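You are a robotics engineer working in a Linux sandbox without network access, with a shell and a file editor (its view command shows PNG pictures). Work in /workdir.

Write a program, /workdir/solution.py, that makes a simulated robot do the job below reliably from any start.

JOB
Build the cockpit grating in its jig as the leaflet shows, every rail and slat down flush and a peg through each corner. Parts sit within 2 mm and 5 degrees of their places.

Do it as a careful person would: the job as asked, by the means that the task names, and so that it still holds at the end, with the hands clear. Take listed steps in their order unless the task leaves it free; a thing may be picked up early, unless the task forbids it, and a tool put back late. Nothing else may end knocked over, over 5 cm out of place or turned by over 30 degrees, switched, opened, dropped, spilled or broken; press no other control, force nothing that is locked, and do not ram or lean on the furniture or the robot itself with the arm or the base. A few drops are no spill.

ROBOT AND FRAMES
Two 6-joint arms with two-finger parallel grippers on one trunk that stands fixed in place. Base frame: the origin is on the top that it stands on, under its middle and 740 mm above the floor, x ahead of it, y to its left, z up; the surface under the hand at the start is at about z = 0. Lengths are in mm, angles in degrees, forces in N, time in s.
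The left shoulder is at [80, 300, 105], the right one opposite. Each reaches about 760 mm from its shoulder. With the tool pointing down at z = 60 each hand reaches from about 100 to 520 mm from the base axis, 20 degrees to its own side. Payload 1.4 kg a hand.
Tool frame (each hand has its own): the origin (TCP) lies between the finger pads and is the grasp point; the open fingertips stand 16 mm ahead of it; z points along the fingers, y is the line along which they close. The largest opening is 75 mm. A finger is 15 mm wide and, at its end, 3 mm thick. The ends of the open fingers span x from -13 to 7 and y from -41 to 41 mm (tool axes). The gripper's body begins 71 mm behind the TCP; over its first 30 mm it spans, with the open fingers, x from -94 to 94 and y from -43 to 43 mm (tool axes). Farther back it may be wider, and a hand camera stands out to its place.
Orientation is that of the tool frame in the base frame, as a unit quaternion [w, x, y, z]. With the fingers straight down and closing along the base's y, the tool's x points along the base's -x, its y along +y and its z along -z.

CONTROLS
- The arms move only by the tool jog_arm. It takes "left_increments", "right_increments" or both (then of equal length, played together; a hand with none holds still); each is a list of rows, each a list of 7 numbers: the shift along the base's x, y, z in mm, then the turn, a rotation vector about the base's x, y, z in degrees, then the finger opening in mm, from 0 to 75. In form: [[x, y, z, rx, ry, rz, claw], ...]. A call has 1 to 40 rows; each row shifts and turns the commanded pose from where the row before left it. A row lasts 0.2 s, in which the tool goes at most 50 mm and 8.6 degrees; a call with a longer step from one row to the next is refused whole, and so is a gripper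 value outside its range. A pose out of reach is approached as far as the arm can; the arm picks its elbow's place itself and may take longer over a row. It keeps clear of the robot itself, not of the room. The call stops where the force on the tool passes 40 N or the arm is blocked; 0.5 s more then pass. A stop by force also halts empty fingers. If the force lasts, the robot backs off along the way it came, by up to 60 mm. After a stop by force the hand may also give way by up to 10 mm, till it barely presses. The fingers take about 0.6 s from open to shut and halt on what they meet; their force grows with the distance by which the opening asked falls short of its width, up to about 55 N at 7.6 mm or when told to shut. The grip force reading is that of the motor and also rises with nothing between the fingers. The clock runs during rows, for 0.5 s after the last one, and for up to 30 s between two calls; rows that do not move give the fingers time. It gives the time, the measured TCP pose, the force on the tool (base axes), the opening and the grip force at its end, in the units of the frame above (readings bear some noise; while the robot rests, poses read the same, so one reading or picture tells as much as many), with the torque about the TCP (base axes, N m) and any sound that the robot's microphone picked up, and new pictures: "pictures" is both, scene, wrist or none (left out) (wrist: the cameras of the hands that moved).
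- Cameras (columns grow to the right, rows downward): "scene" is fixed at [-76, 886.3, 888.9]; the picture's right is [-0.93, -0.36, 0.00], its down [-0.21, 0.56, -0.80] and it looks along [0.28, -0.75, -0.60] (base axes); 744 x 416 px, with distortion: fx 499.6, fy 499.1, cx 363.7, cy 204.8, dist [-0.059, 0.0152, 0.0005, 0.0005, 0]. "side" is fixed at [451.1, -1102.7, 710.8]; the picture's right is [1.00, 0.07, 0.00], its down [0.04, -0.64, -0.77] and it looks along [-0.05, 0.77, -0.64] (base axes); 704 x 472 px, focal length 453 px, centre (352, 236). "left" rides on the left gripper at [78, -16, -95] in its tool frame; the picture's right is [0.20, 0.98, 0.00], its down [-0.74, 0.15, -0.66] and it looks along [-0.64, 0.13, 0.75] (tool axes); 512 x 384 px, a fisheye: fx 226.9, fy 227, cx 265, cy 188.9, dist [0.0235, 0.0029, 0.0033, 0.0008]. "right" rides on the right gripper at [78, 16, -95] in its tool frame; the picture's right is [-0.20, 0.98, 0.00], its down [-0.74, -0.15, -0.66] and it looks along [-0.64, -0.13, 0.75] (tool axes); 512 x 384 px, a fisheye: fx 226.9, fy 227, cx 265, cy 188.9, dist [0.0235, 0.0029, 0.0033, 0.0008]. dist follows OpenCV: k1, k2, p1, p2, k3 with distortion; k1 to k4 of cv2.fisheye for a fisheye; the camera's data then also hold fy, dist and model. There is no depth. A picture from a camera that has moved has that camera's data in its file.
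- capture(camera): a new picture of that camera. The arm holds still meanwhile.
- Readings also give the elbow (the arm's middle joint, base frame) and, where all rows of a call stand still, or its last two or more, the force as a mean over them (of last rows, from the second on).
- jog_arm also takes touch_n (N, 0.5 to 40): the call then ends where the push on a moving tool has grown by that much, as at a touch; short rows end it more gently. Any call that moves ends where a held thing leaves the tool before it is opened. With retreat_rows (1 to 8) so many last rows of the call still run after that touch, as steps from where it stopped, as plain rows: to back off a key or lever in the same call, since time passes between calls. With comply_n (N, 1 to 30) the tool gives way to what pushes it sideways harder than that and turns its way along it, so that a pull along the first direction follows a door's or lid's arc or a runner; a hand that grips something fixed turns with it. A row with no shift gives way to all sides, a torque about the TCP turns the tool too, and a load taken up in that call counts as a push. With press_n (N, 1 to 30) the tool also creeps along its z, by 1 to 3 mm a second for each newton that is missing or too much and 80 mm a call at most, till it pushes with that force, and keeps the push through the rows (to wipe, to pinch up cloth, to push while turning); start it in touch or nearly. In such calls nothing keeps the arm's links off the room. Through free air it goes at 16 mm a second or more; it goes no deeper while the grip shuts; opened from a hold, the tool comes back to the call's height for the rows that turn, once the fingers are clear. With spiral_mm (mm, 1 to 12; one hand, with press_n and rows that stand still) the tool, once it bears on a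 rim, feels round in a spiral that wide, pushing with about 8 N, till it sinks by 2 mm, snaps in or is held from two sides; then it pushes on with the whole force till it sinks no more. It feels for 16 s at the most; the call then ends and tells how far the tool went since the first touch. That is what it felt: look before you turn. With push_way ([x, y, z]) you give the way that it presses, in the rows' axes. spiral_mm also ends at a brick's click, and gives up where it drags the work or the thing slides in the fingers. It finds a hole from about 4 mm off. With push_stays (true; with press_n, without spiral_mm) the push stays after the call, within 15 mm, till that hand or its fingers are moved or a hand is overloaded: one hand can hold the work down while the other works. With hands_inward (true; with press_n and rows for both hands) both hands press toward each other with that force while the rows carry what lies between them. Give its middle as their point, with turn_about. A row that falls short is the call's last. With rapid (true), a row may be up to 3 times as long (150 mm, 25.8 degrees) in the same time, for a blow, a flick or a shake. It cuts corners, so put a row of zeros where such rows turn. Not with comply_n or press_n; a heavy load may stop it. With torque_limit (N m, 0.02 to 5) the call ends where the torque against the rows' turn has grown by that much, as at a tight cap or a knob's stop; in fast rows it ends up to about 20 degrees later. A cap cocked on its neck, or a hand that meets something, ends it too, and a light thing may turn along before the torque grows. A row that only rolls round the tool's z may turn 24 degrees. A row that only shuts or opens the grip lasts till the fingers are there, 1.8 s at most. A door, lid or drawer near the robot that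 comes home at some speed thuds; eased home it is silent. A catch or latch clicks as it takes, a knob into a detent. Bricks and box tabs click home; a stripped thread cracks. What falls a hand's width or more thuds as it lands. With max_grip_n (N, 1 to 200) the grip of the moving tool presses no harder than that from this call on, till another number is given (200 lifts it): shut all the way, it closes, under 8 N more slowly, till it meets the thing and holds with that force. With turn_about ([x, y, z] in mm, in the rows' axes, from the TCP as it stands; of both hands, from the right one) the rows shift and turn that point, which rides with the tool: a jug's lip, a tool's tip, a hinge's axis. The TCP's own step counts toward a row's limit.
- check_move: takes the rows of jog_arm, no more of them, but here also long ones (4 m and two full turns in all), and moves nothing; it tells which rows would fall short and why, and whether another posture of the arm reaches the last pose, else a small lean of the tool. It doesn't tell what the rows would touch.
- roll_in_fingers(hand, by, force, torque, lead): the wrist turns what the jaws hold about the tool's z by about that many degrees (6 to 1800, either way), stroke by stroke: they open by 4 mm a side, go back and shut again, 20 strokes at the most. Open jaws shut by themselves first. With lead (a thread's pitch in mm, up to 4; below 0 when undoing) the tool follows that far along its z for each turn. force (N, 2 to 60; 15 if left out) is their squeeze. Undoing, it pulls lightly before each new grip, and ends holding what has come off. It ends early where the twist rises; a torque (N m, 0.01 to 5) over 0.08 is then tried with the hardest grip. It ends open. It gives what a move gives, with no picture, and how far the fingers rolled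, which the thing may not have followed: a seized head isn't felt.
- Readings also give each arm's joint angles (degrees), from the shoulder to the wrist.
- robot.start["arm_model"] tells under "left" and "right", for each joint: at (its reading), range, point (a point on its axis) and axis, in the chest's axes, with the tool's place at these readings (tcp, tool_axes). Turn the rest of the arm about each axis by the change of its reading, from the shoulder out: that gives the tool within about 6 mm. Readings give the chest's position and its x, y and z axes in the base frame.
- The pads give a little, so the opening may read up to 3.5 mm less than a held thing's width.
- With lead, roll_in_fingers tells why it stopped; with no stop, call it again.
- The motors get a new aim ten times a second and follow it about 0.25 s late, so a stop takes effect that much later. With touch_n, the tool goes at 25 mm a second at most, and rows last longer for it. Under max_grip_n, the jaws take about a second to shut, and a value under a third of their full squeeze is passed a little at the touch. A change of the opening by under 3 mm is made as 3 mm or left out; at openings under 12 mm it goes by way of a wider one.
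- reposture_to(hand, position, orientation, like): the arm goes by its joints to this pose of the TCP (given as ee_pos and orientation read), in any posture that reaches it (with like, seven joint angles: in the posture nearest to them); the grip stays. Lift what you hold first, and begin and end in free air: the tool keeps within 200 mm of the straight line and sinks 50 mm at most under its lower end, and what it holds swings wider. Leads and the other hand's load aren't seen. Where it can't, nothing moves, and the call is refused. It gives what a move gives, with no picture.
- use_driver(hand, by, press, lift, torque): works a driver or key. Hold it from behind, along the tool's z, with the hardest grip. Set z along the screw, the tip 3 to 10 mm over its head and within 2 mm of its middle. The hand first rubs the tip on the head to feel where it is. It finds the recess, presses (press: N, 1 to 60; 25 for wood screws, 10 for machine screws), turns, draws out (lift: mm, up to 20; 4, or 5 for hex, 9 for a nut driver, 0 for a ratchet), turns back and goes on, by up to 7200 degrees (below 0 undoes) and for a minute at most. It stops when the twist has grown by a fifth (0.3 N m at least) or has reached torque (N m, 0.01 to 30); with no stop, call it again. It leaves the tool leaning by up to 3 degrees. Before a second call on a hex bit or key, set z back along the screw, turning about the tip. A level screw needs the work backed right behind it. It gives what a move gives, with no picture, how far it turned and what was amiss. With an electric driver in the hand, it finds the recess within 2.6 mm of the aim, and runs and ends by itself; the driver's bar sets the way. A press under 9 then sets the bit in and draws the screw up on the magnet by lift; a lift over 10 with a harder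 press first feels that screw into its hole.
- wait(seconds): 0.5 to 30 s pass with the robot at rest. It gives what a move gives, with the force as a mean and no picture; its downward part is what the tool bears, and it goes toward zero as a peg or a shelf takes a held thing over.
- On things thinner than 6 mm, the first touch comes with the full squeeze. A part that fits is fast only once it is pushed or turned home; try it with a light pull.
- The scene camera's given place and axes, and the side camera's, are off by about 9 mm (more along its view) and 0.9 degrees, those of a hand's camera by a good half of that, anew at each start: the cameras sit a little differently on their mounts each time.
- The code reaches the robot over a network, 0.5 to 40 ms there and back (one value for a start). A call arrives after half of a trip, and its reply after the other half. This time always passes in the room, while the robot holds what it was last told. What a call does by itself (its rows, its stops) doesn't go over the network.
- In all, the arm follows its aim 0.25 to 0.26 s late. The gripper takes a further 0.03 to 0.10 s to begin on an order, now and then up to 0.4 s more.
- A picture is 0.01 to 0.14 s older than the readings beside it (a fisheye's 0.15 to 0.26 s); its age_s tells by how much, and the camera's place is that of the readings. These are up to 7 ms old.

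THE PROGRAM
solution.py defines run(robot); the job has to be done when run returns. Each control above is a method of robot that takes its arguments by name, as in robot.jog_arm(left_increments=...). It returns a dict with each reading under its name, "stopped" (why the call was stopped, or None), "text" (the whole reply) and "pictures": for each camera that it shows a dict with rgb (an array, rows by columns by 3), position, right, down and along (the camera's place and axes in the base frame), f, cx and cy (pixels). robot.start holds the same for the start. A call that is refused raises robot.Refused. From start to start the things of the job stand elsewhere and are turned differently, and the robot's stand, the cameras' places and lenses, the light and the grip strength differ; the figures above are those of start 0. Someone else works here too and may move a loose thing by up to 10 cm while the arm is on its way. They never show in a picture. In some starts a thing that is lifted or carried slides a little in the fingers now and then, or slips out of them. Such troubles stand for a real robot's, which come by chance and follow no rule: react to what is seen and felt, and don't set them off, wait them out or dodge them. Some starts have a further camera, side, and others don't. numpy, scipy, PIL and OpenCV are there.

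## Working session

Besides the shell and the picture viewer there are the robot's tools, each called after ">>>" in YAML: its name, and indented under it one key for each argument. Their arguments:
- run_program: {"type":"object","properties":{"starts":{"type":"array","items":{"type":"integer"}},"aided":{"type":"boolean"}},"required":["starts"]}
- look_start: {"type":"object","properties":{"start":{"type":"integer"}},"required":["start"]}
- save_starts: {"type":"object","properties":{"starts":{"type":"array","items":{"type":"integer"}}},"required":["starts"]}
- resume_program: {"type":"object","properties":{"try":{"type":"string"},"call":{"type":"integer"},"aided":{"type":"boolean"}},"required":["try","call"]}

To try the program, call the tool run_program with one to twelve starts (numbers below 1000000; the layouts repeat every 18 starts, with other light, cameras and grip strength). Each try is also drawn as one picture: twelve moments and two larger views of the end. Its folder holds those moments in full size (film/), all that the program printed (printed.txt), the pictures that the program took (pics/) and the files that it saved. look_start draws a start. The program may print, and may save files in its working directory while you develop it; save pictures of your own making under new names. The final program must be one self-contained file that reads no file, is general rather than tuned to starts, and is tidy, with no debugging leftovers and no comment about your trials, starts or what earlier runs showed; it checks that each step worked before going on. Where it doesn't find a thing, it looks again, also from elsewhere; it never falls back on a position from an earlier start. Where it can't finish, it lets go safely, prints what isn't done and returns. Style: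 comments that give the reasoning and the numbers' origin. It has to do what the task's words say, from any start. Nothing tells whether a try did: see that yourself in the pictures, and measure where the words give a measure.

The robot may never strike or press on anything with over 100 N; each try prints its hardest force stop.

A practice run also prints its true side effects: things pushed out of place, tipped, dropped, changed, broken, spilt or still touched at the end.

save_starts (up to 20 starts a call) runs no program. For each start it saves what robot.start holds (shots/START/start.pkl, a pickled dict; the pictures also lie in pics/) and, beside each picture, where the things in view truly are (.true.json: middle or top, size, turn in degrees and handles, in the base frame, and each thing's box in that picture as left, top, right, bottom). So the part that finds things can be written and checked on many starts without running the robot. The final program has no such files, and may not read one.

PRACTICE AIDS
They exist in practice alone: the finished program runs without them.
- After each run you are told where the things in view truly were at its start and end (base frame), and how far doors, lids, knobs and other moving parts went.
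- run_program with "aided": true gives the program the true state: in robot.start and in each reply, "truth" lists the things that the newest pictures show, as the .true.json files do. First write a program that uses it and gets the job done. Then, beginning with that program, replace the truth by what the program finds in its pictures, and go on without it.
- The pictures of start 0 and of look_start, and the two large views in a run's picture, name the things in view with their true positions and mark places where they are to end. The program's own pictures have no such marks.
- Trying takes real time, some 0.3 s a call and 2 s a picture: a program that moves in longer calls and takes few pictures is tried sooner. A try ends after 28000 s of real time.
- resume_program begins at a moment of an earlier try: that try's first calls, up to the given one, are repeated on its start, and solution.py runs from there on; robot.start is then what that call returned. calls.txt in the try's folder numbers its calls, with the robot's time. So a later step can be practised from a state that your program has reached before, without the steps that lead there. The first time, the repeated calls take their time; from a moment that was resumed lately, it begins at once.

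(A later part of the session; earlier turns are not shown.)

```bash
cd /workdir && cat src/00* 2>/dev/null; cat src/10_frames.py src/20_shapes.py
```

```text
"""Build the cockpit grating in its jig.

The leaflet's order is kept: two long rails, two short rails, four corner pegs,
three long bearers, five cross slats.

Lengths are in mm, angles in radians unless multiplied by DEG. A pose is a 4x4
matrix; a twist is (rotation vector, shift) about a stated centre.
"""
import itertools

import cv2
import numpy as np
from numpy.lib.stride_tricks import sliding_window_view
from scipy.ndimage import gaussian_filter1d

DEG = np.pi / 180
HANDS = ("left", "right")


# ---------------------------------------------------------------- frames

def rot_x(a):
    c, s = np.cos(a), np.sin(a)
    return np.array([[1, 0, 0], [0, c, -s], [0, s, c]])


def rot_y(a):
    c, s = np.cos(a), np.sin(a)
    return np.array([[c, 0, s], [0, 1, 0], [-s, 0, c]])


def rot_z(a):
    c, s = np.cos(a), np.sin(a)
    return np.array([[c, -s, 0], [s, c, 0], [0, 0, 1]])


def rot_about(vector):
    return cv2.Rodrigues(np.array(vector, float))[0]


def rot_vector(R):
    w = np.array([R[2, 1] - R[1, 2], R[0, 2] - R[2, 0], R[1, 0] - R[0, 1]]) / 2
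    s, c = np.linalg.norm(w), (np.trace(R) - 1) / 2
    if s < 1e-4:
        return w if c > 0 else cv2.Rodrigues(np.ascontiguousarray(R))[0].ravel()
    return w * np.arctan2(s, c) / s


def pose(R=None, p=(0, 0, 0)):
    T = np.eye(4)
    if R is not None:
        T[:3, :3] = R
    T[:3, 3] = p
    return T


def shift(x=0.0, y=0.0, z=0.0):
    return pose(None, (x, y, z))


def inverse(T):
    return pose(T[:3, :3].T, -T[:3, :3].T @ T[:3, 3])


def apply(T, points):
    return np.asarray(points) @ T[:3, :3].T + T[:3, 3]


def unit(v):
    return v / (np.linalg.norm(v, axis=-1, keepdims=True) + 1e-12)


def heading(T):
    return np.arctan2(T[1, 0], T[0, 0])


def motion(twist, centre):
    """The rigid motion that a twist about this centre stands for."""
    R = rot_about(twist[:3])
    return pose(R, centre - R @ centre + twist[3:])


def twist_between(T0, T1, centre):
    E = T1 @ inverse(T0)
    return np.r_[rot_vector(E[:3, :3]), apply(E, centre) - centre]


def blend(T0, T1, share):
    """A pose on the straight way from T0 to T1."""
    return motion(twist_between(T0, T1, T0[:3, 3]) * share, T0[:3, 3]) @ T0


def spread(turn, move):
    """Six standard deviations of a twist from degrees and millimetres."""
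    return np.r_[np.broadcast_to(turn, 3) * DEG, np.broadcast_to(move, 3)]


# ---------------------------------------------------------------- the arms' build
# Link sizes are those of robot.start["arm_model"]. Joints here are: base turn,
# shoulder, elbow, wrist pitch, wrist lean, roll; all zero with the upper arm
# upright and the tool pointing down.

DOWN = np.diag([-1.0, 1.0, -1.0])
ARM_BASE = {"left": np.array([60.0, 300, 105]), "right": np.array([60.0, -300, 105])}
READ_SIGN = {"left": np.array([-1, 1, 1, 1, 1, 1]), "right": np.array([1, 1, 1, 1, -1, -1])}
SHOULDER, UPPER_ARM, FOREARM, WRIST = 20.0, 264.0, (245.0, 60.0), 74.05
TOOL = pose(DOWN, (-44.0, 0, -166.25))
JOINT_MIN = np.array([-148, -88, -88, -178, -88, -118]) * DEG
JOINT_MAX = np.array([148, 118, 85, -2, 88, 118]) * DEG


def links(hand, q):
    """The frames of the six links and of the tool."""
    steps = (pose(rot_z(q[0]), ARM_BASE[hand]), pose(rot_y(q[1]), (SHOULDER, 0, 0)),
             pose(rot_y(q[2]), (0, 0, UPPER_ARM)), pose(rot_y(q[3]), (FOREARM[0], 0, FOREARM[1])),
             pose(rot_x(q[4]), (0, 0, -WRIST)), pose(rot_z(q[5])), TOOL)
    return list(itertools.accumulate(steps, np.matmul))


def forward(hand, q):
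    return links(hand, q)[-1]


def solve_joints(hand, T):
    """Joint angles for a tool pose (elbow up), or None beyond the arm's length."""
    flange = T @ inverse(TOOL)
    w = flange[:3, 3] - ARM_BASE[hand]
    turn = np.arctan2(w[1], w[0])
    M = rot_z(-turn) @ flange[:3, :3]
    pitch = np.arctan2(M[0, 2], M[2, 2])
    x = np.hypot(w[0], w[1]) - SHOULDER + WRIST * np.sin(pitch)
    z = w[2] + WRIST * np.cos(pitch)
    fore = np.hypot(*FOREARM)
    c = (x * x + z * z - UPPER_ARM ** 2 - fore ** 2) / (2 * UPPER_ARM * fore)
    if abs(c) >= 1:
        return None
    bend = np.arccos(c)
    shoulder = np.arctan2(x, z) - np.arctan2(fore * np.sin(bend), UPPER_ARM + fore * c)
    elbow = bend - np.arctan2(*FOREARM)
    return np.array([turn, shoulder, elbow, pitch - shoulder - elbow,
                     -np.arcsin(np.clip(M[1, 2], -1, 1)), np.arctan2(M[1, 0], M[1, 1])])


def within_limits(q, margin=2 * DEG):
    """The elbow also has to stay 16 degrees short of straight, where the arm loses its hold."""
    return (q is not None and (q > JOINT_MIN + margin).all() and (q < JOINT_MAX - margin).all()
            and q[2] > -np.arctan2(*FOREARM) + 16 * DEG)


def read_pose(reply, hand):
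    w, *v = unit(np.array(reply[hand + "_orientation"], float))
    return pose(rot_about(unit(np.array(v)) * 2 * np.arctan2(np.linalg.norm(v), w)),
                reply[hand + "_ee_pos"])


def read_joints(reply, hand):
    """Joint readings are rounded to 0.1 degree, so they are refined by the finer position reading."""
    q = (np.delete(reply[hand + "_joint angles"], 2) - [0, 0, 90, 90, 90, 0]) * READ_SIGN[hand] * DEG
    T = forward(hand, q)
    J = np.array([twist_between(T, forward(hand, q + 1e-4 * e), T[:3, 3]) for e in np.eye(6)]).T / 1e-4
    weight = 1 / spread(0.06, 0.1) ** 2
    miss = twist_between(T, read_pose(reply, hand), T[:3, 3])
    return q + np.linalg.solve((J.T * weight) @ J + np.eye(6) / (0.04 * DEG) ** 2, J.T @ (weight * miss))


def nominal_mount(hand):
    """The hand camera in the tool frame, as the task gives it."""
    s = 1 if hand == "right" else -1
    u, _, v = np.linalg.svd([[-0.203 * s, -0.738, -0.643], [0.979, -0.153 * s, -0.133 * s], [0, -0.657, 0.754]])
    return pose(u @ v, (78, 16 * s, -94.4))


class Calibration:
    """Where an arm's tool and camera truly are, given its joint readings.

    The unknowns are joint offsets, the base's tilt and shift, the camera's mount,
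    the joints' sag under gravity and their backlash. They differ at each start
    and are learnt from the pictures; SPREAD is how far they may be from zero.
    """
    OFFSET, TILT, SHIFT, MOUNT, SAG, BACKLASH = (slice(0, 6), slice(6, 8), slice(8, 11), slice(11, 17),
                                                 slice(17, 21), slice(21, 27))
    SPREAD = np.r_[np.array([1.5, 1.5, 1.5, 3, 2, 2]) * DEG, [0.7 * DEG] * 2, [12] * 3, spread(0.6, 6),
                   np.array([0.05, 0.1, 0.8, 0.8]) * DEG, [0.12 * DEG] * 6]
    # Rough masses (kg) and centres of the links after the base, and each one's joint axis.
    MASSES = ((1.5, (0, 0, 130), 1), (1.0, (122, 0, 54), 1), (0.5, (0, 0, -57), 1), (1.1, (0, 0, -55), 0))
    MEAN_TORQUE = np.array([8.0, 5.0, 0, 0])

    def __init__(self, hand):
        self.hand = hand
        self.values = np.zeros(len(self.SPREAD))
        self.nominal = nominal_mount(hand)

    def gravity_torque(self, q):
        frames = links(self.hand, q)[1:5]
        mass = np.array([m for m, _, _ in self.MASSES])
        centres = np.array([apply(T, c) for T, (_, c, _) in zip(frames, self.MASSES)])
        torque = []
        for k, (T, (_, _, axis)) in enumerate(zip(frames, self.MASSES)):
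            lever = mass[k:] @ (centres[k:] - T[:3, 3])
            torque.append(9.81e-3 * (lever[0] * T[1, axis] - lever[1] * T[0, axis]))
        return np.array(torque) - self.MEAN_TORQUE

    def base(self, v):
        return motion(np.r_[v[self.TILT], 0, v[self.SHIFT]], ARM_BASE[self.hand])

    def joint_error(self, q, way, v):
        error = v[self.OFFSET] + v[self.BACKLASH] * way
        error[1:5] += v[self.SAG] * self.gravity_torque(q)
        return error

    def tool(self, q, way=0.0, values=None):
        """`way` is the sense, -1 to 1, in which each joint moved last."""
        v = self.values if values is None else values
        return self.base(v) @ forward(self.hand, q + self.joint_error(q, way, v))

    def mount(self, values=None):
        v = self.values if values is None else values
        return motion(v[self.MOUNT], self.nominal[:3, 3]) @ self.nominal

    def camera(self, q, way, values=None):
        return self.tool(q, way, values) @ self.mount(values)

    def camera_slopes(self, q, way):
        """How the camera's twist changes with each unknown."""
        T = self.camera(q, way)
        steps = self.SPREAD * 1e-3
        return np.array([twist_between(T, self.camera(q, way, self.values + step), T[:3, 3])
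                         for step in np.diag(steps)]).T / steps

    def joints(self, T, way=0.0, margin=2 * DEG):
        """The readings at which the tool truly is at T, or None out of reach."""
        q = solve_joints(self.hand, inverse(self.base(self.values)) @ T)
        if q is None:
            return None
        q = q - self.joint_error(q, way, self.values)
        return q if within_limits(q, margin) else None
# ---------------------------------------------------------------- the things' shapes
# The parts' outer sizes are the kit's; notches, holes and the jig were measured in
# close pictures. A bar lies along its x with its underside at z = 0.

LONG_RAIL, SHORT_RAIL, PEG, BEARER, SLAT = "long rail", "short rail", "corner peg", "long bearer", "cross slat"
JIG, RACK, LEAFLET = "jig", "peg rack", "leaflet"
BARS = (LONG_RAIL, SHORT_RAIL, BEARER, SLAT)
PITCH = 42.0
BOARD_TOP, STOP_TOP, BAR_HEIGHT = 12.2, 18.6, 20.0
PEG_RADIUS, PEG_LENGTH = 5.85, 34.0
BEVEL = 0.7

BENCH, TEAK, BOARD, RED, PALE, STEEL, PAPER = range(7)
# Each material's colour on a face that looks up, and the shade of that face, of the
# four upright ones and of a bore's wall.
TOP_COLOURS = np.array([[105, 120, 145], [152, 104, 74], [182, 156, 124], [156, 100, 92], [200, 178, 145],
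                        [95, 90, 85], [175, 172, 168]], float)
SHADES = np.array([1, 0.47, 0.47, 0.47, 0.47, 0.33])
PALETTE = (TOP_COLOURS[:, None] * SHADES[:, None]).reshape(-1, 3)


class Blocks:
    """A shape made of boxes (x0, x1, y0, y1, z0, z1, material), with bores and screw heads."""

    def __init__(self, boxes, bores=(), screws=()):
        boxes = np.array(boxes, float)
        self.los = np.minimum(boxes[:, 0:6:2], boxes[:, 1:6:2])
        self.his = np.maximum(boxes[:, 0:6:2], boxes[:, 1:6:2])
        self.lo, self.hi = self.los.min(0), self.his.max(0)
        self.materials = boxes[:, 6].astype(int)
        self.bores, self.screws = bores, screws
        rows = list(self.straight_edges())
        for x, y, radius, _, top in (*bores, *screws):
            for a in np.linspace(0, 2 * np.pi, 14 if radius > 5 else 6, endpoint=False):
                out = np.array([np.cos(a), np.sin(a), 0])
                rows.append(np.r_[[x, y, top] + radius * out, -out[1], out[0], 0, 0, 0, 1, 0, 0, 0, 1])
        rows = np.array(rows)
        self.points, self.tangents, self.faces = rows[:, :3], rows[:, 3:6], rows[:, 6:12].reshape(-1, 2, 3)
        self.convex = rows[:, 12] > 0

    def straight_edges(self):
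        """Points on the union's edges: where one or three of four neighbouring cells are solid."""
        grid = [np.unique(np.r_[self.los[:, a], self.his[:, a]].round(4)) for a in range(3)]
        cells = np.stack(np.meshgrid(*[(g[1:] + g[:-1]) / 2 for g in grid], indexing="ij"), -1)[..., None, :]
        solid = np.pad(((cells > self.los) & (cells < self.his)).all(-1).any(-1), 1)
        e = np.eye(3)
        for a, b, c in ((0, 1, 2), (1, 2, 0), (2, 0, 1)):
            for j, k in itertools.product(range(len(grid[b])), range(len(grid[c]))):
                around = solid.transpose(a, b, c)[1:-1, j:j + 2, k:k + 2].reshape(-1, 4)
                count = around.sum(1)
                code = np.where(count == 1, around.argmax(1), np.where(count == 3, 4 + around.argmin(1), -1))
                cuts = np.r_[0, np.flatnonzero(np.diff(code)) + 1, len(code)]
                for first, last in zip(cuts, cuts[1:]):
                    if code[first] < 0:
                        continue
                    convex, corner = code[first] < 4, code[first] % 4
                    normals = np.r_[e[b] * (1 - corner // 2 * 2), e[c] * (1 - corner % 2 * 2)] * (1 if convex else -1)
                    start, length = grid[a][first], grid[a][last] - grid[a][first]
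                    n, clear = max(1, round(length / (6 if length > 100 else 3.5))), min(1.2, length / 4)
                    for u in start + clear + (np.arange(n) + 0.5) * (length - 2 * clear) / n:
                        yield np.r_[e[a] * u + e[b] * grid[b][j] + e[c] * grid[c][k], e[a], normals, convex]

    def edges(self, eye):
        """Edge points that face the eye, their tangents, and how far the bevel sets their outline back."""
        sight = unit(eye - self.points)
        facing = np.einsum("nfi,ni->nf", self.faces, sight)
        seen = np.where(self.convex, (facing > 0).any(1), (facing > 0).all(1))
        across = unit(np.cross(sight, self.tangents))
        reach = np.einsum("nfi,ni->nf", self.faces, across)
        outline = self.convex & (reach.prod(1) > 0)
        setback = -BEVEL * (outline * np.sign(reach[:, 0]) * np.abs(reach).min(1))[:, None] * across
        return self.points[seen], self.tangents[seen], setback[seen]

    def cast(self, eye, rays):
        """The rays that hit: their index, distance, the face's normal and its material."""
        slope = 1 / np.where(np.abs(rays) < 1e-9, 1e-9, rays)
        a, b = (self.lo - eye) * slope, (self.hi - eye) * slope
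        hit = np.flatnonzero(np.maximum(np.minimum(a, b).max(1), 0) < np.maximum(a, b).min(1))
        a, b = (self.los - eye) * slope[hit, None], (self.his - eye) * slope[hit, None]
        near = np.minimum(a, b)
        depth = near.max(2)
        depth[(depth > np.maximum(a, b).min(2)) | (depth < 0)] = np.inf
        row = np.flatnonzero(np.isfinite(depth).any(1))
        box = depth[row].argmin(1)
        hit, depth, axis = hit[row], depth[row, box], near[row, box].argmax(1)
        rays, material = rays[hit], self.materials[box]
        normal = -np.eye(3)[axis] * np.sign(rays)
        at, keep = eye + rays * depth[:, None], np.ones(len(hit), bool)
        for x, y, radius, bottom, top in self.bores:
            inside = (axis == 2) & (np.hypot(at[:, 0] - x, at[:, 1] - y) < radius)
            normal[inside] = 0
            out = at[inside] + rays[inside] * (top - bottom) / np.abs(rays[inside, 2:])
            keep[inside] = np.hypot(out[:, 0] - x, out[:, 1] - y) > radius
        for x, y, radius, _, _ in self.screws:
            material[(axis == 2) & (np.hypot(at[:, 0] - x, at[:, 1] - y) < radius)] = STEEL
        return hit[keep], depth[keep], normal[keep], material[keep]

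    def distance(self, points):
        """Signed distance of points from the shape."""
        out = np.maximum(self.los - points[:, None], points[:, None] - self.his)
        return (np.linalg.norm(np.maximum(out, 0), axis=2) + np.minimum(out.max(2), 0)).min(1)

    def skin(self):
        """Points that stand for the shape in tests for room."""
        return self.points[self.convex][::3]


class Dowel:
    """A peg, along z from its foot."""
    lo = np.array([-PEG_RADIUS, -PEG_RADIUS, 0])
    hi = np.array([PEG_RADIUS, PEG_RADIUS, PEG_LENGTH])

    @staticmethod
    def ring(angles):
        return np.stack([np.cos(angles), np.sin(angles), 0 * angles], 1)

    def edges(self, eye):
        toward = np.arctan2(eye[1], eye[0])
        half = np.arccos(min(1, PEG_RADIUS / (np.hypot(eye[0], eye[1]) + 1e-6)))
        angles = np.arange(16) * np.pi / 8
        out, along = self.ring(toward + angles), self.ring(toward + angles + np.pi / 2)
        points, tangents, setback = [], [], []
        for z, sense in ((0, -1), (PEG_LENGTH, 1)):
            rim = out * PEG_RADIUS + [0, 0, z]
            across = unit(np.cross(eye - rim, along))
            a, b = (across * out).sum(1), across[:, 2] * sense
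            seen = (np.cos(angles) > np.cos(half)) | ((eye[2] - z) * sense > 0)
            points.append(rim[seen])
            tangents.append(along[seen])
            setback.append((-BEVEL * ((a * b > 0) * np.sign(a) * np.minimum(abs(a), abs(b)))[:, None] * across)[seen])
        heights = np.outer(np.arange(2, PEG_LENGTH - 1, 2.0), [0, 0, 1])
        for side in self.ring(toward + np.array([-half, half])):
            points.append(side * PEG_RADIUS + heights)
            tangents.append(0 * heights + [0, 0, 1])
            setback.append(0 * heights)
        return np.concatenate(points), np.concatenate(tangents), np.concatenate(setback)

    def cast(self, eye, rays):
        a, b = rays[:, 0] ** 2 + rays[:, 1] ** 2 + 1e-12, rays[:, :2] @ eye[:2]
        root = b * b - a * (eye[:2] @ eye[:2] - PEG_RADIUS ** 2)
        hit = np.flatnonzero(root > 0)
        rays, a, b, root = rays[hit], a[hit], b[hit], np.sqrt(root[hit])
        rise = np.where(np.abs(rays[:, 2]) < 1e-9, 1e-9, rays[:, 2])
        caps = np.sort([-eye[2] / rise, (PEG_LENGTH - eye[2]) / rise], axis=0)
        wall = (-b - root) / a
        depth = np.maximum(caps[0], wall)
        keep = (depth < np.minimum(caps[1], (root - b) / a)) & (depth > 0)
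        normal = np.where((caps[0] > wall)[:, None], np.outer(-np.sign(rise), [0, 0, 1]),
                          (eye + rays * depth[:, None]) * [1, 1, 0] / PEG_RADIUS)
        return hit[keep], depth[keep], normal[keep], np.full(keep.sum(), PALE)

    def distance(self, points):
        out = np.stack([np.hypot(points[:, 0], points[:, 1]) - PEG_RADIUS,
                        np.abs(points[:, 2] - PEG_LENGTH / 2) - PEG_LENGTH / 2], 1)
        return np.linalg.norm(np.maximum(out, 0), axis=1) + np.minimum(out.max(1), 0)

    def skin(self):
        ring = self.ring(np.arange(8) * np.pi / 4) * PEG_RADIUS
        return np.concatenate([ring + [0, 0, z] for z in np.linspace(0, PEG_LENGTH, 5)])


def teeth(half_length, notches):
    """The spans of wood that notches 20.5 mm wide leave standing along a bar."""
    ends = [-half_length, *(PITCH * (k - (notches - 1) / 2) + s * 10.25 for k in range(notches) for s in (-1, 1)),
            half_length]
    return list(zip(ends[::2], ends[1::2]))


def make_shapes():
    corners = list(itertools.product((-1, 1), repeat=2))
    jig = [(-162.2, 162.2, -120.2, 120.2, 0, BOARD_TOP, BOARD)]
    for a, b in corners:
        for x0, x1, y0, y1 in ((148.4, 160, 58, 118.4), (99.9, 148.4, 106.6, 118.4), (99.9, 113.9, 59.55, 73.5)):
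            jig.append((a * x0, a * x1, b * y0, b * y1, BOARD_TOP, STOP_TOP, RED))
    # Both kinds of rail have their pockets on their +y side.
    return {
        JIG: Blocks(jig, screws=[(a * 42, b * 63, 3.55, BOARD_TOP, BOARD_TOP) for a, b in corners]),
        LONG_RAIL: Blocks([(-148, 148, -16, 16, 0, 10, TEAK), (-115.75, 115.75, -16, 3.8, 10, 20, TEAK)]
                          + [(a, b, 3.8, 16, 10, 20, TEAK) for a, b in teeth(115.75, 5)],
                          bores=[(x, 0, 6.0, 0, 10) for x in (-132, 132)]),
        SHORT_RAIL: Blocks([(-73.8, 73.8, -16, 16, 0, 10, TEAK), (-106, 106, -16, 3.8, 10, 20, TEAK)]
                           + [(a, b, 3.8, 16, 10, 20, TEAK) for a, b in teeth(106, 3)],
                           bores=[(x, 0, 6.0, 10, 20) for x in (-90, 90)]),
        BEARER: Blocks([(-115.75, 115.75, -10, 10, 0, 10, TEAK)]
                       + [(a, b, -10, 10, 10, 20, TEAK) for a, b in teeth(128, 5)]),
        SLAT: Blocks([(-86, 86, -10, 10, 10, 20, TEAK)] + [(a, b, -10, 10, 0, 10, TEAK) for a, b in teeth(73.8, 3)]),
        PEG: Dowel(),
    }


SHAPES = make_shapes()

# A finger's cross-sections in the tool frame, from tip to root: z, x from, x to, thickness.
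FINGER = np.array([[19.5, 2, 6, 2.4], [12, -7, 7, 4], [0, -19, 7, 7], [-20, -39, 7, 14], [-40, -65, 7, 25],
                   [-56, -100, 7, 31]])
# The point of a fingertip that a picture shows as its apex; y counts outward from the pad.
FINGER_APEX = np.array([4.0, 1.2, 19.0])


class Thing:
    """Something on the bench, with the pose it is believed to have."""

    def __init__(self, kind, T):
        self.kind, self.shape, self.T = kind, SHAPES[kind], T
        self.middle = (self.shape.lo + self.shape.hi) / 2
        self.radius = np.linalg.norm(self.shape.hi - self.middle)
        self.held_by = None
        self.seat = None

    @property
    def centre(self):
        return apply(self.T, self.middle)

    def distance(self, points):
        return self.shape.distance(apply(inverse(self.T), points))
```

```bash
cd /workdir && cat src/30_vision.py
```

```text
# ---------------------------------------------------------------- fitting shapes to pictures

class Lens:
    def __init__(self, picture):
        self.focal = np.array([picture["f"], picture.get("fy", picture["f"])])
        self.centre = np.array([picture["cx"], picture["cy"]])
        self.fisheye = picture.get("model") == "fisheye"
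        k = np.array(picture.get("dist", np.zeros(5)), float)
        self.series = np.r_[k[3::-1], 1] if self.fisheye else np.r_[k[1::-1], 1]

    def project(self, points):
        r = np.hypot(points[..., 0], points[..., 1]) + 1e-9
        angle = np.arctan2(r, points[..., 2])
        t = angle if self.fisheye else np.tan(np.minimum(angle, 1.0))
        return points[..., :2] * (t * np.polyval(self.series, t * t) / r)[..., None] * self.focal + self.centre

    def rays(self, pixels):
        a = (pixels - self.centre) / self.focal
        t = r = np.hypot(a[..., 0], a[..., 1]) + 1e-9
        for _ in range(5):
            t = r / np.polyval(self.series, t * t)
        angle = t if self.fisheye else np.arctan(t)
        return np.concatenate([a * (np.sin(angle) / r)[..., None], np.cos(angle)[..., None]], -1)


def sample(image, pixels):
    pixels = pixels.astype(np.float32)
    return cv2.remap(image, pixels[..., 0], pixels[..., 1], cv2.INTER_LINEAR, borderMode=cv2.BORDER_REPLICATE)


def tones(rgb):
    """Log brightness and two log colour ratios: steps in them don't depend on light or colour cast."""
    r, g, b = np.moveaxis(np.log(rgb + 8.0), -1, 0)
    return np.stack([(r + g + b) / 3, 1.5 * (r - g), 1.5 * (g - b)], -1)


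def cast(things, eye, rays):
    """For each ray the distance to what it meets, that face's place in the palette and the thing's index."""
    depth = np.where(rays[:, 2] < -1e-6, -eye[2] / np.minimum(rays[:, 2], -1e-6), 1e5)
    colour, owner = np.zeros(len(rays), int), np.full(len(rays), -1)
    for k, thing in enumerate(things):
        R, offset = thing.T[:3, :3], thing.centre - eye
        gap = offset @ offset - thing.radius ** 2
        near = np.flatnonzero(rays @ offset > np.sqrt(gap)) if gap > 0 else np.arange(len(rays))
        if len(near):
            hit, t, normal, material = thing.shape.cast((eye - thing.T[:3, 3]) @ R, rays[near] @ R)
            hit = near[hit]
            # A thing believed to lie a little under the bench's top still covers it.
            front = t < depth[hit] + 8 * (owner[hit] < 0)
            hit, normal = hit[front], normal[front] @ R.T
            side = np.round(np.arctan2(normal[:, 1], normal[:, 0]) / (np.pi / 2)).astype(int) % 4
            face = np.where(normal[:, 2] > 0.5, 0, np.where(normal.any(1), 1 + side, 5))
            depth[hit], colour[hit], owner[hit] = t[front], material[front] * len(SHADES) + face, k
    return depth, colour, owner


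def gripper_mask(lens, mount, opening, size):
    """The pixels that a hand's own fingers and body cover."""
    mask = np.zeros(size, np.uint8)

    def cover(corners):
        corners = np.array(corners, float)
        fine = corners[:, None, None] + (corners[None, :, None] - corners[:, None, None]) * np.linspace(0, 1, 5)[:, None]
        pixels = lens.project(apply(inverse(mount), fine.reshape(-1, 3)))
        cv2.fillConvexPoly(mask, cv2.convexHull(pixels.round().astype(np.int32)), 1)

    for side, k in itertools.product((-1, 1), range(len(FINGER) - 1)):
        cover([(x, side * (opening / 2 + y), z) for z, x0, x1, t in FINGER[k:k + 2] for x in (x0, x1) for y in (0, t)])
    cover(list(itertools.product((2, -100), (-54, 54), (-58, -85))))
    cover(list(itertools.product((-10, -80), (-32, 32), (-85, -260))))
    return cv2.dilate(mask, np.ones((3, 3), np.uint8)) > 0


class Edges:
    """Points on the things' edges and, along each one's normal, the places where a picture matches it."""

    def choose(self, expected, tolerance):
        """Each point's best match near the expected shift: its shift, weight (0 to 1) and error."""
        weight = self.score * np.exp(-0.5 * ((self.shifts - expected[:, None]) / tolerance) ** 2)
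        best = np.arange(len(weight)), weight.argmax(1)
        return self.shifts[best], weight[best], self.errors[best]

    def agreement(self, thing):
        """The share of a thing's edges that the picture confirms, and how many there were to see."""
        own = (self.owner == self.things.index(thing)) & self.telling if thing in self.things else np.zeros(0, bool)
        return (float(self.weight[own].mean()), int(own.sum())) if own.any() else (0.0, 0)


class View:
    """A picture with the pose that its camera is believed to have."""
    ACROSS = np.arange(-3.75, 4, 0.5)                                  # a profile's pixels across an edge
    WINDOW = np.exp(-0.5 * (np.arange(-3.5, 3.6, 0.5) / 2.2) ** 2)
    BLUR = 2.0                                                         # the cameras' blur, in half pixels
    CLOSE = 1.5                                                        # the reach of the last, finest pass

    def __init__(self, picture, T, hidden=None):
        self.rgb, self.lens, self.T = picture["rgb"], Lens(picture), T
        self.image = self.rgb.astype(np.float32)
        usable = np.zeros(self.rgb.shape[:2], np.uint8)
        usable[2:-2, 2:-2] = 1
        if self.lens.fisheye:
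            # The fisheye's picture ends in a circle of about 262 pixels.
            v, u = np.indices(usable.shape)
            usable[np.hypot(u - self.lens.centre[0], v - self.lens.centre[1]) > 258] = 0
        if hidden is not None:
            usable[hidden] = 0
        self.free = cv2.distanceTransform(usable, cv2.DIST_L2, 3)
        self.palette, self.edges = PALETTE, None

    @property
    def eye(self):
        return self.T[:3, 3]

    def project(self, points):
        return self.lens.project((points - self.eye) @ self.T[:3, :3])

    def rays(self, pixels):
        return self.lens.rays(pixels) @ self.T[:3, :3].T

    def margin(self, pixels):
        """How many pixels these places lie from anything that can't be used."""
        u, v = np.moveaxis(pixels.round().astype(int), -1, 0)
        return self.free[v.clip(0, self.free.shape[0] - 1), u.clip(0, self.free.shape[1] - 1)]

    def may_show(self, thing):
        return (self.margin(self.project(apply(thing.T, thing.shape.skin()))) > 3).any()

    def visible_edges(self, targets, things):
        found = [[], [], [], []]
        for k, thing in enumerate(targets):
            points, tangents, setback = thing.shape.edges(apply(inverse(thing.T), self.eye))
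            R = thing.T[:3, :3]
            for column, part in zip(found, (apply(thing.T, points), tangents @ R.T, setback @ R.T, [k] * len(points))):
                column.append(part)
        points, tangents, setback, owner = map(np.concatenate, found)
        pixels, distance = self.project(points), np.linalg.norm(points - self.eye, axis=1)
        seen = self.margin(pixels) > 3
        seen[seen] = cast(things, self.eye, unit(points[seen] - self.eye))[0] > distance[seen] - 1 - 9 * (points[seen, 2] < 0)
        slopes = np.stack([self.project(points + 0.01 * e) - pixels for e in np.eye(3)], -1) / 0.01
        along = np.einsum("nij,nj->ni", slopes, tangents)
        # Edges seen end-on say nothing; of the rest one per 2.5 pixels and direction is enough.
        seen &= np.linalg.norm(along, axis=1) * distance > 0.3 * self.lens.focal[0]
        direction = np.round(np.arctan2(along[:, 1], along[:, 0]) / (np.pi / 3)) % 3
        cell = np.where(seen, np.c_[pixels // 2.5, direction].astype(int) @ [3000, 3, 1], -1)
        keep = np.unique(cell, return_index=True)[1]
        keep = keep[seen[keep]]
        e = Edges()
        e.things, e.points, e.owner, e.uv, e.along = list(targets), points[keep], owner[keep], pixels[keep], unit(along[keep])
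        e.normal = e.along[:, ::-1] * [-1, 1]
        e.slope = np.einsum("ni,nij->nj", e.normal, slopes[keep])
        e.setback = (e.slope * setback[keep]).sum(1)
        return e

    def measure(self, targets, things, reach):
        """Draw the profile expected across each edge and look for it within `reach` pixels."""
        e = self.visible_edges(targets, things)
        if len(e.points) < 4:
            return None

        def line(steps):
            return e.uv[:, None] + e.normal[:, None] * steps[:, None]

        e.reach = reach
        e.colours = cast(things, self.eye, self.rays(line(self.ACROSS).reshape(-1, 2)))[1].reshape(len(e.uv), -1)
        pixels = line(np.arange(-3.75 - reach, 4 + reach, 0.5))
        profile = sum(sample(self.image, pixels + a * e.along[:, None]) for a in (-1.2, 0, 1.2)) / 3
        e.profile = gaussian_filter1d(profile, 1.0, axis=1, mode="nearest")
        seen = np.diff(tones(e.profile), axis=1)
        paint = self.palette[e.colours]
        if reach <= self.CLOSE:
            # Soft shadows bias a match, so once the edge is found each side takes the colour it shows.
            half, skip = len(self.ACROSS) // 2, int(2 * reach)
            for side in (1, -1):
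                colours = e.colours[:, ::side][:, :half]
                run = np.cumprod(colours == colours[:, :1], axis=1) > 0
                shown = e.profile[:, ::side][:, skip + 1:skip + 3].mean(1, keepdims=True)
                np.copyto(paint[:, ::side][:, :half], shown, where=(run & run[:, 5:6])[..., None])
        drawn = np.diff(tones(gaussian_filter1d(paint, self.BLUR, axis=1, mode="nearest")), axis=1)

        size = len(self.WINDOW)
        product = np.einsum("nscu,nuc->ns", sliding_window_view(seen, size, axis=1), drawn * self.WINDOW[:, None])
        seen_power = sliding_window_view((seen * seen).sum(2), size, axis=1) @ self.WINDOW
        drawn_power = ((drawn * drawn).sum(2) @ self.WINDOW + 1e-9)[:, None]
        # 4e-4 is the power that grain alone gives a profile.
        likeness = product / np.sqrt(drawn_power * (seen_power + 4e-4))
        steps = np.arange(-reach, reach + 0.1, 0.5)
        likeness[self.margin(line(steps)) < 2.5] = 0
        e.telling = drawn_power[:, 0] > 1e-3
        a, b, c = likeness[:, :-2], likeness[:, 1:-1], likeness[:, 2:]
        peak = (b >= a) & (b > c) & (b > 0.5) & e.telling[:, None]
        gain = np.maximum(product / drawn_power, 1e-3)[:, 1:-1]
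        e.shifts = steps[1:-1] + peak * 0.25 * (a - c) / np.minimum(a - 2 * b + c, -1e-6) - e.setback[:, None]
        e.score = peak * np.clip((b - 0.45) / 0.45, 0, 1) * np.minimum(1, np.minimum(1.7 * gain, 2.5 / gain))
        e.errors = np.sqrt(0.3 ** 2 + 5e-4 / np.minimum(drawn_power, seen_power[:, 1:-1] + 1e-6))
        return e

    def learn_colours(self, e, shifts):
        """Fit the palette to the matched profiles, since the faces' shades depend on the light."""
        good = np.flatnonzero(e.weight > 0.3)
        if len(good) < 20:
            return
        first = np.round((shifts + e.setback + e.reach)[good] * 2).astype(int).clip(0, int(4 * e.reach))
        seen = e.profile[good[:, None], first[:, None] + np.arange(len(self.ACROSS))][:, 2:-2].reshape(-1, 3)
        mix = gaussian_filter1d(np.eye(len(PALETTE), dtype=np.float32)[e.colours[good]], self.BLUR, axis=1, mode="nearest")
        mix = mix[:, 2:-2].reshape(-1, len(PALETTE))
        usual = PALETTE * seen.mean(0) / (mix @ PALETTE).mean(0)
        self.palette = np.maximum(np.linalg.solve(mix.T @ mix + 8 * np.eye(len(usual)), mix.T @ seen + 8 * usual), 5)

    def fit(self, targets, covariance, things, reaches, riders=()):
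        """Move the camera and the targets till their edges match the picture.

        `covariance` is that of the twists of camera and targets, in this order. Riders move
        along with the camera. Returns the edges, with the twists and their new covariance.
        """
        items = [self, *targets]
        prior = np.linalg.inv(covariance)
        total = np.zeros(len(prior))
        for reach in (*reaches, self.CLOSE):
            e = self.measure(targets, things, reach)
            if e is None:
                return None
            centres = [self.eye.copy()] + [thing.centre for thing in targets]
            J = np.zeros((len(e.points), len(prior)))
            J[:, :6] = -np.c_[np.cross(e.points - self.eye, e.slope), e.slope]
            for k, thing in enumerate(targets):
                own = e.owner == k
                J[own, 6 * k + 6:6 * k + 12] = np.c_[np.cross(e.points[own] - centres[k + 1], e.slope[own]), e.slope[own]]
                if thing in riders:
                    J[own, :6] = 0
            step = np.zeros(len(prior))
            for tolerance in np.geomspace(max(0.6 * reach, 1), max(0.15 * reach, 0.8), 7):
                shifts, e.weight, errors = e.choose(J @ step, tolerance)
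                # Neighbouring points err alike, so six of them count as one.
                weights = e.weight / (errors ** 2 + (0.25 * tolerance) ** 2) / 6
                information = (J.T * weights) @ J + prior
                step = np.linalg.solve(information, J.T @ (weights * shifts) - prior @ total)
            total += step
            moves = [motion(twist, centre) for twist, centre in zip(step.reshape(-1, 6), centres)]
            for item, move in zip(items, moves):
                item.T = (moves[0] @ move if item in riders else move) @ item.T
            if reach > self.CLOSE:
                edges = e
                if reach <= 5:
                    self.learn_colours(e, shifts)
        edges.twists, edges.covariance, edges.fine = total, np.linalg.inv(information), e
        return edges


def find_fingertips(pictures, lens, mount, opening):
    """The pixels of both fingertips, or None.

    The fingers are dark and stay put in the picture, so the brightest of several
    pictures shows them as two clean wedges.
    """
    bright = np.max([cv2.GaussianBlur(rgb.max(2).astype(np.float32), (0, 0), 0.6) for rgb in pictures], axis=0)
    ahead, aside = np.meshgrid(np.arange(-34, 34, 0.25), np.arange(-30, 30, 0.25), indexing="ij")
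    tips = []
    for side in (-1, 1):
        points = (np.array([FINGER_APEX, FINGER_APEX + [0, 1.8, -16]]) + [0, opening / 2, 0]) * [1, side, 1]
        tip, root = lens.project(apply(inverse(mount), points))
        axis = unit(tip - root)
        pixels = tip + ahead[..., None] * axis + aside[..., None] * axis[::-1] * [-1, 1]
        patch = sample(bright, pixels)
        dark, light = np.percentile(patch[:20], 12), np.percentile(patch[-100:], 30)
        labels = cv2.connectedComponents((patch < (dark + light) / 2).astype(np.uint8))[1]
        if light < 1.4 * dark or not labels[:8].any():
            return None
        wedge = labels == np.bincount(labels[:8][labels[:8] > 0]).argmax()
        end = np.flatnonzero(wedge.any(1))[-1]
        # A fingertip is under 12 pixels wide.
        if not 10 < end < len(wedge) - 8 or wedge[end - 8].sum() > 48:
            return None
        tips.append(pixels[end - 8:end - 3][wedge[end - 8:end - 3]].mean(0) + 1.5 * axis)
    return np.array(tips)
```

```bash
cd /workdir && cat src/40_scene.py src/50_arm.py
```

```text
# ---------------------------------------------------------------- what is believed about the bench

class Scene:
    """One Kalman filter over both arms' calibrations and the poses of all things at rest."""
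    # What the calibration leaves unexplained in a camera's pose, anew in each picture.
    JITTER = spread(0.12, 0.4)

    def __init__(self):
        self.calibrations = {hand: Calibration(hand) for hand in HANDS}
        self.things = []
        self.P = np.diag(np.tile(Calibration.SPREAD, len(HANDS)) ** 2)

    def span(self, item):
        """Where a hand's or a thing's unknowns stand in the state."""
        size = len(Calibration.SPREAD)
        if item in HANDS:
            return np.arange(size) + size * HANDS.index(item)
        return np.arange(6) + size * len(HANDS) + 6 * self.things.index(item)

    def add(self, thing, doubt):
        self.things.append(thing)
        self.P = np.pad(self.P, (0, 6))
        self.loosen(thing, doubt)
        return thing

    def remove(self, thing):
        self.P = np.delete(np.delete(self.P, self.span(thing), 0), self.span(thing), 1)
        self.things.remove(thing)

    def loosen(self, thing, doubt):
        """Allow that the thing has moved by about this much."""
        self.P[self.span(thing), self.span(thing)] += doubt ** 2

    def doubt(self, thing):
        return np.sqrt(np.diag(self.P)[self.span(thing)])

    def of_kind(self, *kinds):
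        return [thing for thing in self.things if thing.kind in kinds]

    def step(self, change):
        for hand, calibration in self.calibrations.items():
            calibration.values += change[self.span(hand)]
        for thing in self.things:
            thing.T = motion(change[self.span(thing)], thing.centre) @ thing.T

    def measure(self, H, miss, noise):
        """The plain Kalman update for H @ state = miss."""
        gain = np.linalg.solve(H @ self.P @ H.T + np.diag(noise ** 2), H @ self.P).T
        self.step(gain @ miss)
        self.P -= gain @ H @ self.P
        self.P = (self.P + self.P.T) / 2

    def learn_mount(self, hand, lens, tips, opening):
        """The fingertips' pixels tie the camera to the fingers."""
        calibration = self.calibrations[hand]
        points = (FINGER_APEX + [0, opening / 2, 0]) * [[1, -1, 1], [1, 1, 1]]

        def pixels(values):
            return lens.project(apply(inverse(calibration.mount(values)), points)).ravel()

        H = np.zeros((4, len(self.P)))
        steps = Calibration.SPREAD * 1e-3
        H[:, self.span(hand)] = np.array([pixels(calibration.values + step) - pixels(calibration.values)
                                          for step in np.diag(steps)]).T / steps
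        self.measure(H, tips.ravel() - pixels(calibration.values), np.full(4, 0.7))

    def view(self, arm, picture):
        mount = arm.calibration.mount()
        hidden = gripper_mask(Lens(picture), mount, arm.opening, picture["rgb"].shape[:2])
        return View(picture, arm.calibration.camera(arm.q, arm.way), hidden)

    def observe(self, arm, picture, reaches=(5, 2.5), targets=None):
        """Fit a hand's picture, learn from it and return its view. What the hand holds is fitted too."""
        view = self.view(arm, picture)
        targets = [thing for thing in (self.things if targets is None else targets) if view.may_show(thing)]
        riders = [arm.held] if arm.held else []
        H = np.zeros((6 + 6 * len(targets), len(self.P)))
        H[:6, self.span(arm.hand)] = arm.calibration.camera_slopes(arm.q, arm.way)
        for k, thing in enumerate(targets):
            H[np.arange(6) + 6 * k + 6, self.span(thing)] = 1
        prior = H @ self.P @ H.T
        prior[:6, :6] += np.diag(self.JITTER ** 2)
        n, joint = len(prior), prior
        if riders:
            arm.held.T = view.T @ arm.grasp
            joint = np.pad(prior, (0, 6))
            turn = np.kron(np.eye(2), view.T[:3, :3])
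            joint[n:, n:] = turn @ arm.grasp_doubt @ turn.T
        before = [thing.T for thing in targets]
        view.edges = view.fit(targets + riders, joint, self.things + riders, reaches, riders) if targets + riders else None
        for thing, T in zip(targets, before):
            thing.T = T
        if view.edges:
            gain = np.linalg.solve(prior, H @ self.P).T
            self.step(gain @ view.edges.twists[:n])
            self.P -= gain @ (prior - view.edges.covariance[:n, :n]) @ gain.T
            self.P = (self.P + self.P.T) / 2
            if riders:
                arm.grasp = inverse(view.T) @ arm.held.T
                arm.grasp_doubt = turn.T @ view.edges.covariance[n:, n:] @ turn
        return view
# ---------------------------------------------------------------- driving an arm

class Arm:
    """One arm: what it was told, what it reads and what it holds.

    The joints are springs with dry friction, so `aim` (the commanded joints) and `q`
    (the read ones) differ by up to a degree, and by more when the hand presses.
    """
    FRICTION = np.array([0.3, 0.9, 0.7, 0.6, 0.4, 0.45]) * DEG     # the lag at which each joint starts to move
    PLAY = 0.12 * DEG
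    STIFFNESS = np.array([80, 80, 80, 10, 10, 10]) * 1e3           # N mm a radian, measured by pressing on the jig

    def __init__(self, robot, calibration):
        self.robot, self.calibration, self.hand = robot, calibration, calibration.hand
        self.reply = robot.start
        self.q = read_joints(self.reply, self.hand)
        self.aim, self.way = self.q.copy(), np.zeros(6)
        self.claw = self.opening
        self.held, self.grasp, self.grasp_doubt = None, None, None     # the grasp is in the camera's frame

    @property
    def opening(self):
        return self.reply[self.hand + "_grip_width"]

    @property
    def tool(self):
        return self.calibration.tool(self.q, self.way)

    def play(self, aims, claw=None, **options):
        """Run one row for each of these commanded joint angles. False if the robot stopped short."""
        self.claw = self.claw if claw is None else float(claw)
        for first in range(0, len(aims), 40):
            chunk = aims[first:first + 40]
            poses = [forward(self.hand, q) for q in (self.aim, *chunk)]
            twists = [twist_between(a, b, a[:3, 3]) for a, b in zip(poses, poses[1:])]
            rows = [[*twist[3:].tolist(), *(twist[:3] / DEG).tolist(), self.claw] for twist in twists]
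            self.reply = self.robot.jog_arm(**{self.hand + "_increments": rows}, **options)
            q = read_joints(self.reply, self.hand)
            self.follow_backlash(chunk, q)
            if self.reply["stopped"] or "out of reach" in self.reply["text"]:
                # The robot then goes on from where it is.
                self.aim = q.copy()
                return False
            self.aim = np.array(chunk[-1])
        return True

    def follow_backlash(self, aims, end):
        """Note the sense in which each joint moved last on its way to `end`."""
        trail = [self.q]
        for aim in aims[:-1]:
            trail.append(np.clip(trail[-1], aim - 1.3 * self.FRICTION, aim + 1.3 * self.FRICTION))
        for step in np.diff([*trail, end], axis=0):
            self.way = np.clip(self.way + step / self.PLAY, -1, 1)
        self.q = end

    def rows_along(self, points, stride=40.0, turn=7.5 * DEG):
        """Aims along a polyline in joint space, eased at both ends, within the limits of one row."""
        points = np.array([self.aim, *points])
        fine = np.concatenate([np.linspace(a, b, 8, endpoint=False) for a, b in zip(points, points[1:])] + [points[-1:]])
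        poses = [forward(self.hand, q) for q in fine]
        twists = np.array([twist_between(a, b, a[:3, 3]) for a, b in zip(poses, poses[1:])])
        cost = np.maximum(np.linalg.norm(twists[:, 3:], axis=1) / stride, np.linalg.norm(twists[:, :3], axis=1) / turn)
        along = np.r_[0, np.cumsum(cost + 1e-9)]
        pace = np.ones(int(along[-1]) + 3)
        pace[[0, -2, -1]] = 0.5, 0.7, 0.3
        marks = np.cumsum(pace) / pace.sum() * along[-1]
        if along[-1] > pace.sum():
            marks = np.linspace(0, along[-1], len(pace) + 1)[1:]
        return list(np.array([np.interp(marks, along, joint) for joint in fine.T]).T)

    def settle(self, goal, rounds=4, tolerance=0.6):
        """Bring the readings to `goal` against the friction, by adding up what is still missing."""
        for _ in range(rounds):
            miss = twist_between(forward(self.hand, self.q), forward(self.hand, goal), forward(self.hand, self.q)[:3, 3])
            # A turn counts as the shift it gives 150 mm away, at the end of a rail.
            if max(np.linalg.norm(miss[3:]), 150 * np.linalg.norm(miss[:3])) < tolerance:
                return
            aim = self.aim + np.clip(0.7 * (goal - self.q), -2 * DEG, 2 * DEG)
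            self.play([aim, aim])

    def strain(self, q, point, force):
        """What to add to an aim so that the hand, staying at q, pushes with this force at this point."""
        frames = links(self.hand, q)
        point = apply(frames[-1] @ inverse(self.calibration.tool(q)), point)
        return np.array([T[:3, axis] @ np.cross(point - T[:3, 3], force)
                         for T, axis in zip(frames, (2, 1, 1, 1, 0, 2))]) / self.STIFFNESS

    def picture(self):
        return self.robot.capture(camera=self.hand)["pictures"][self.hand]
```

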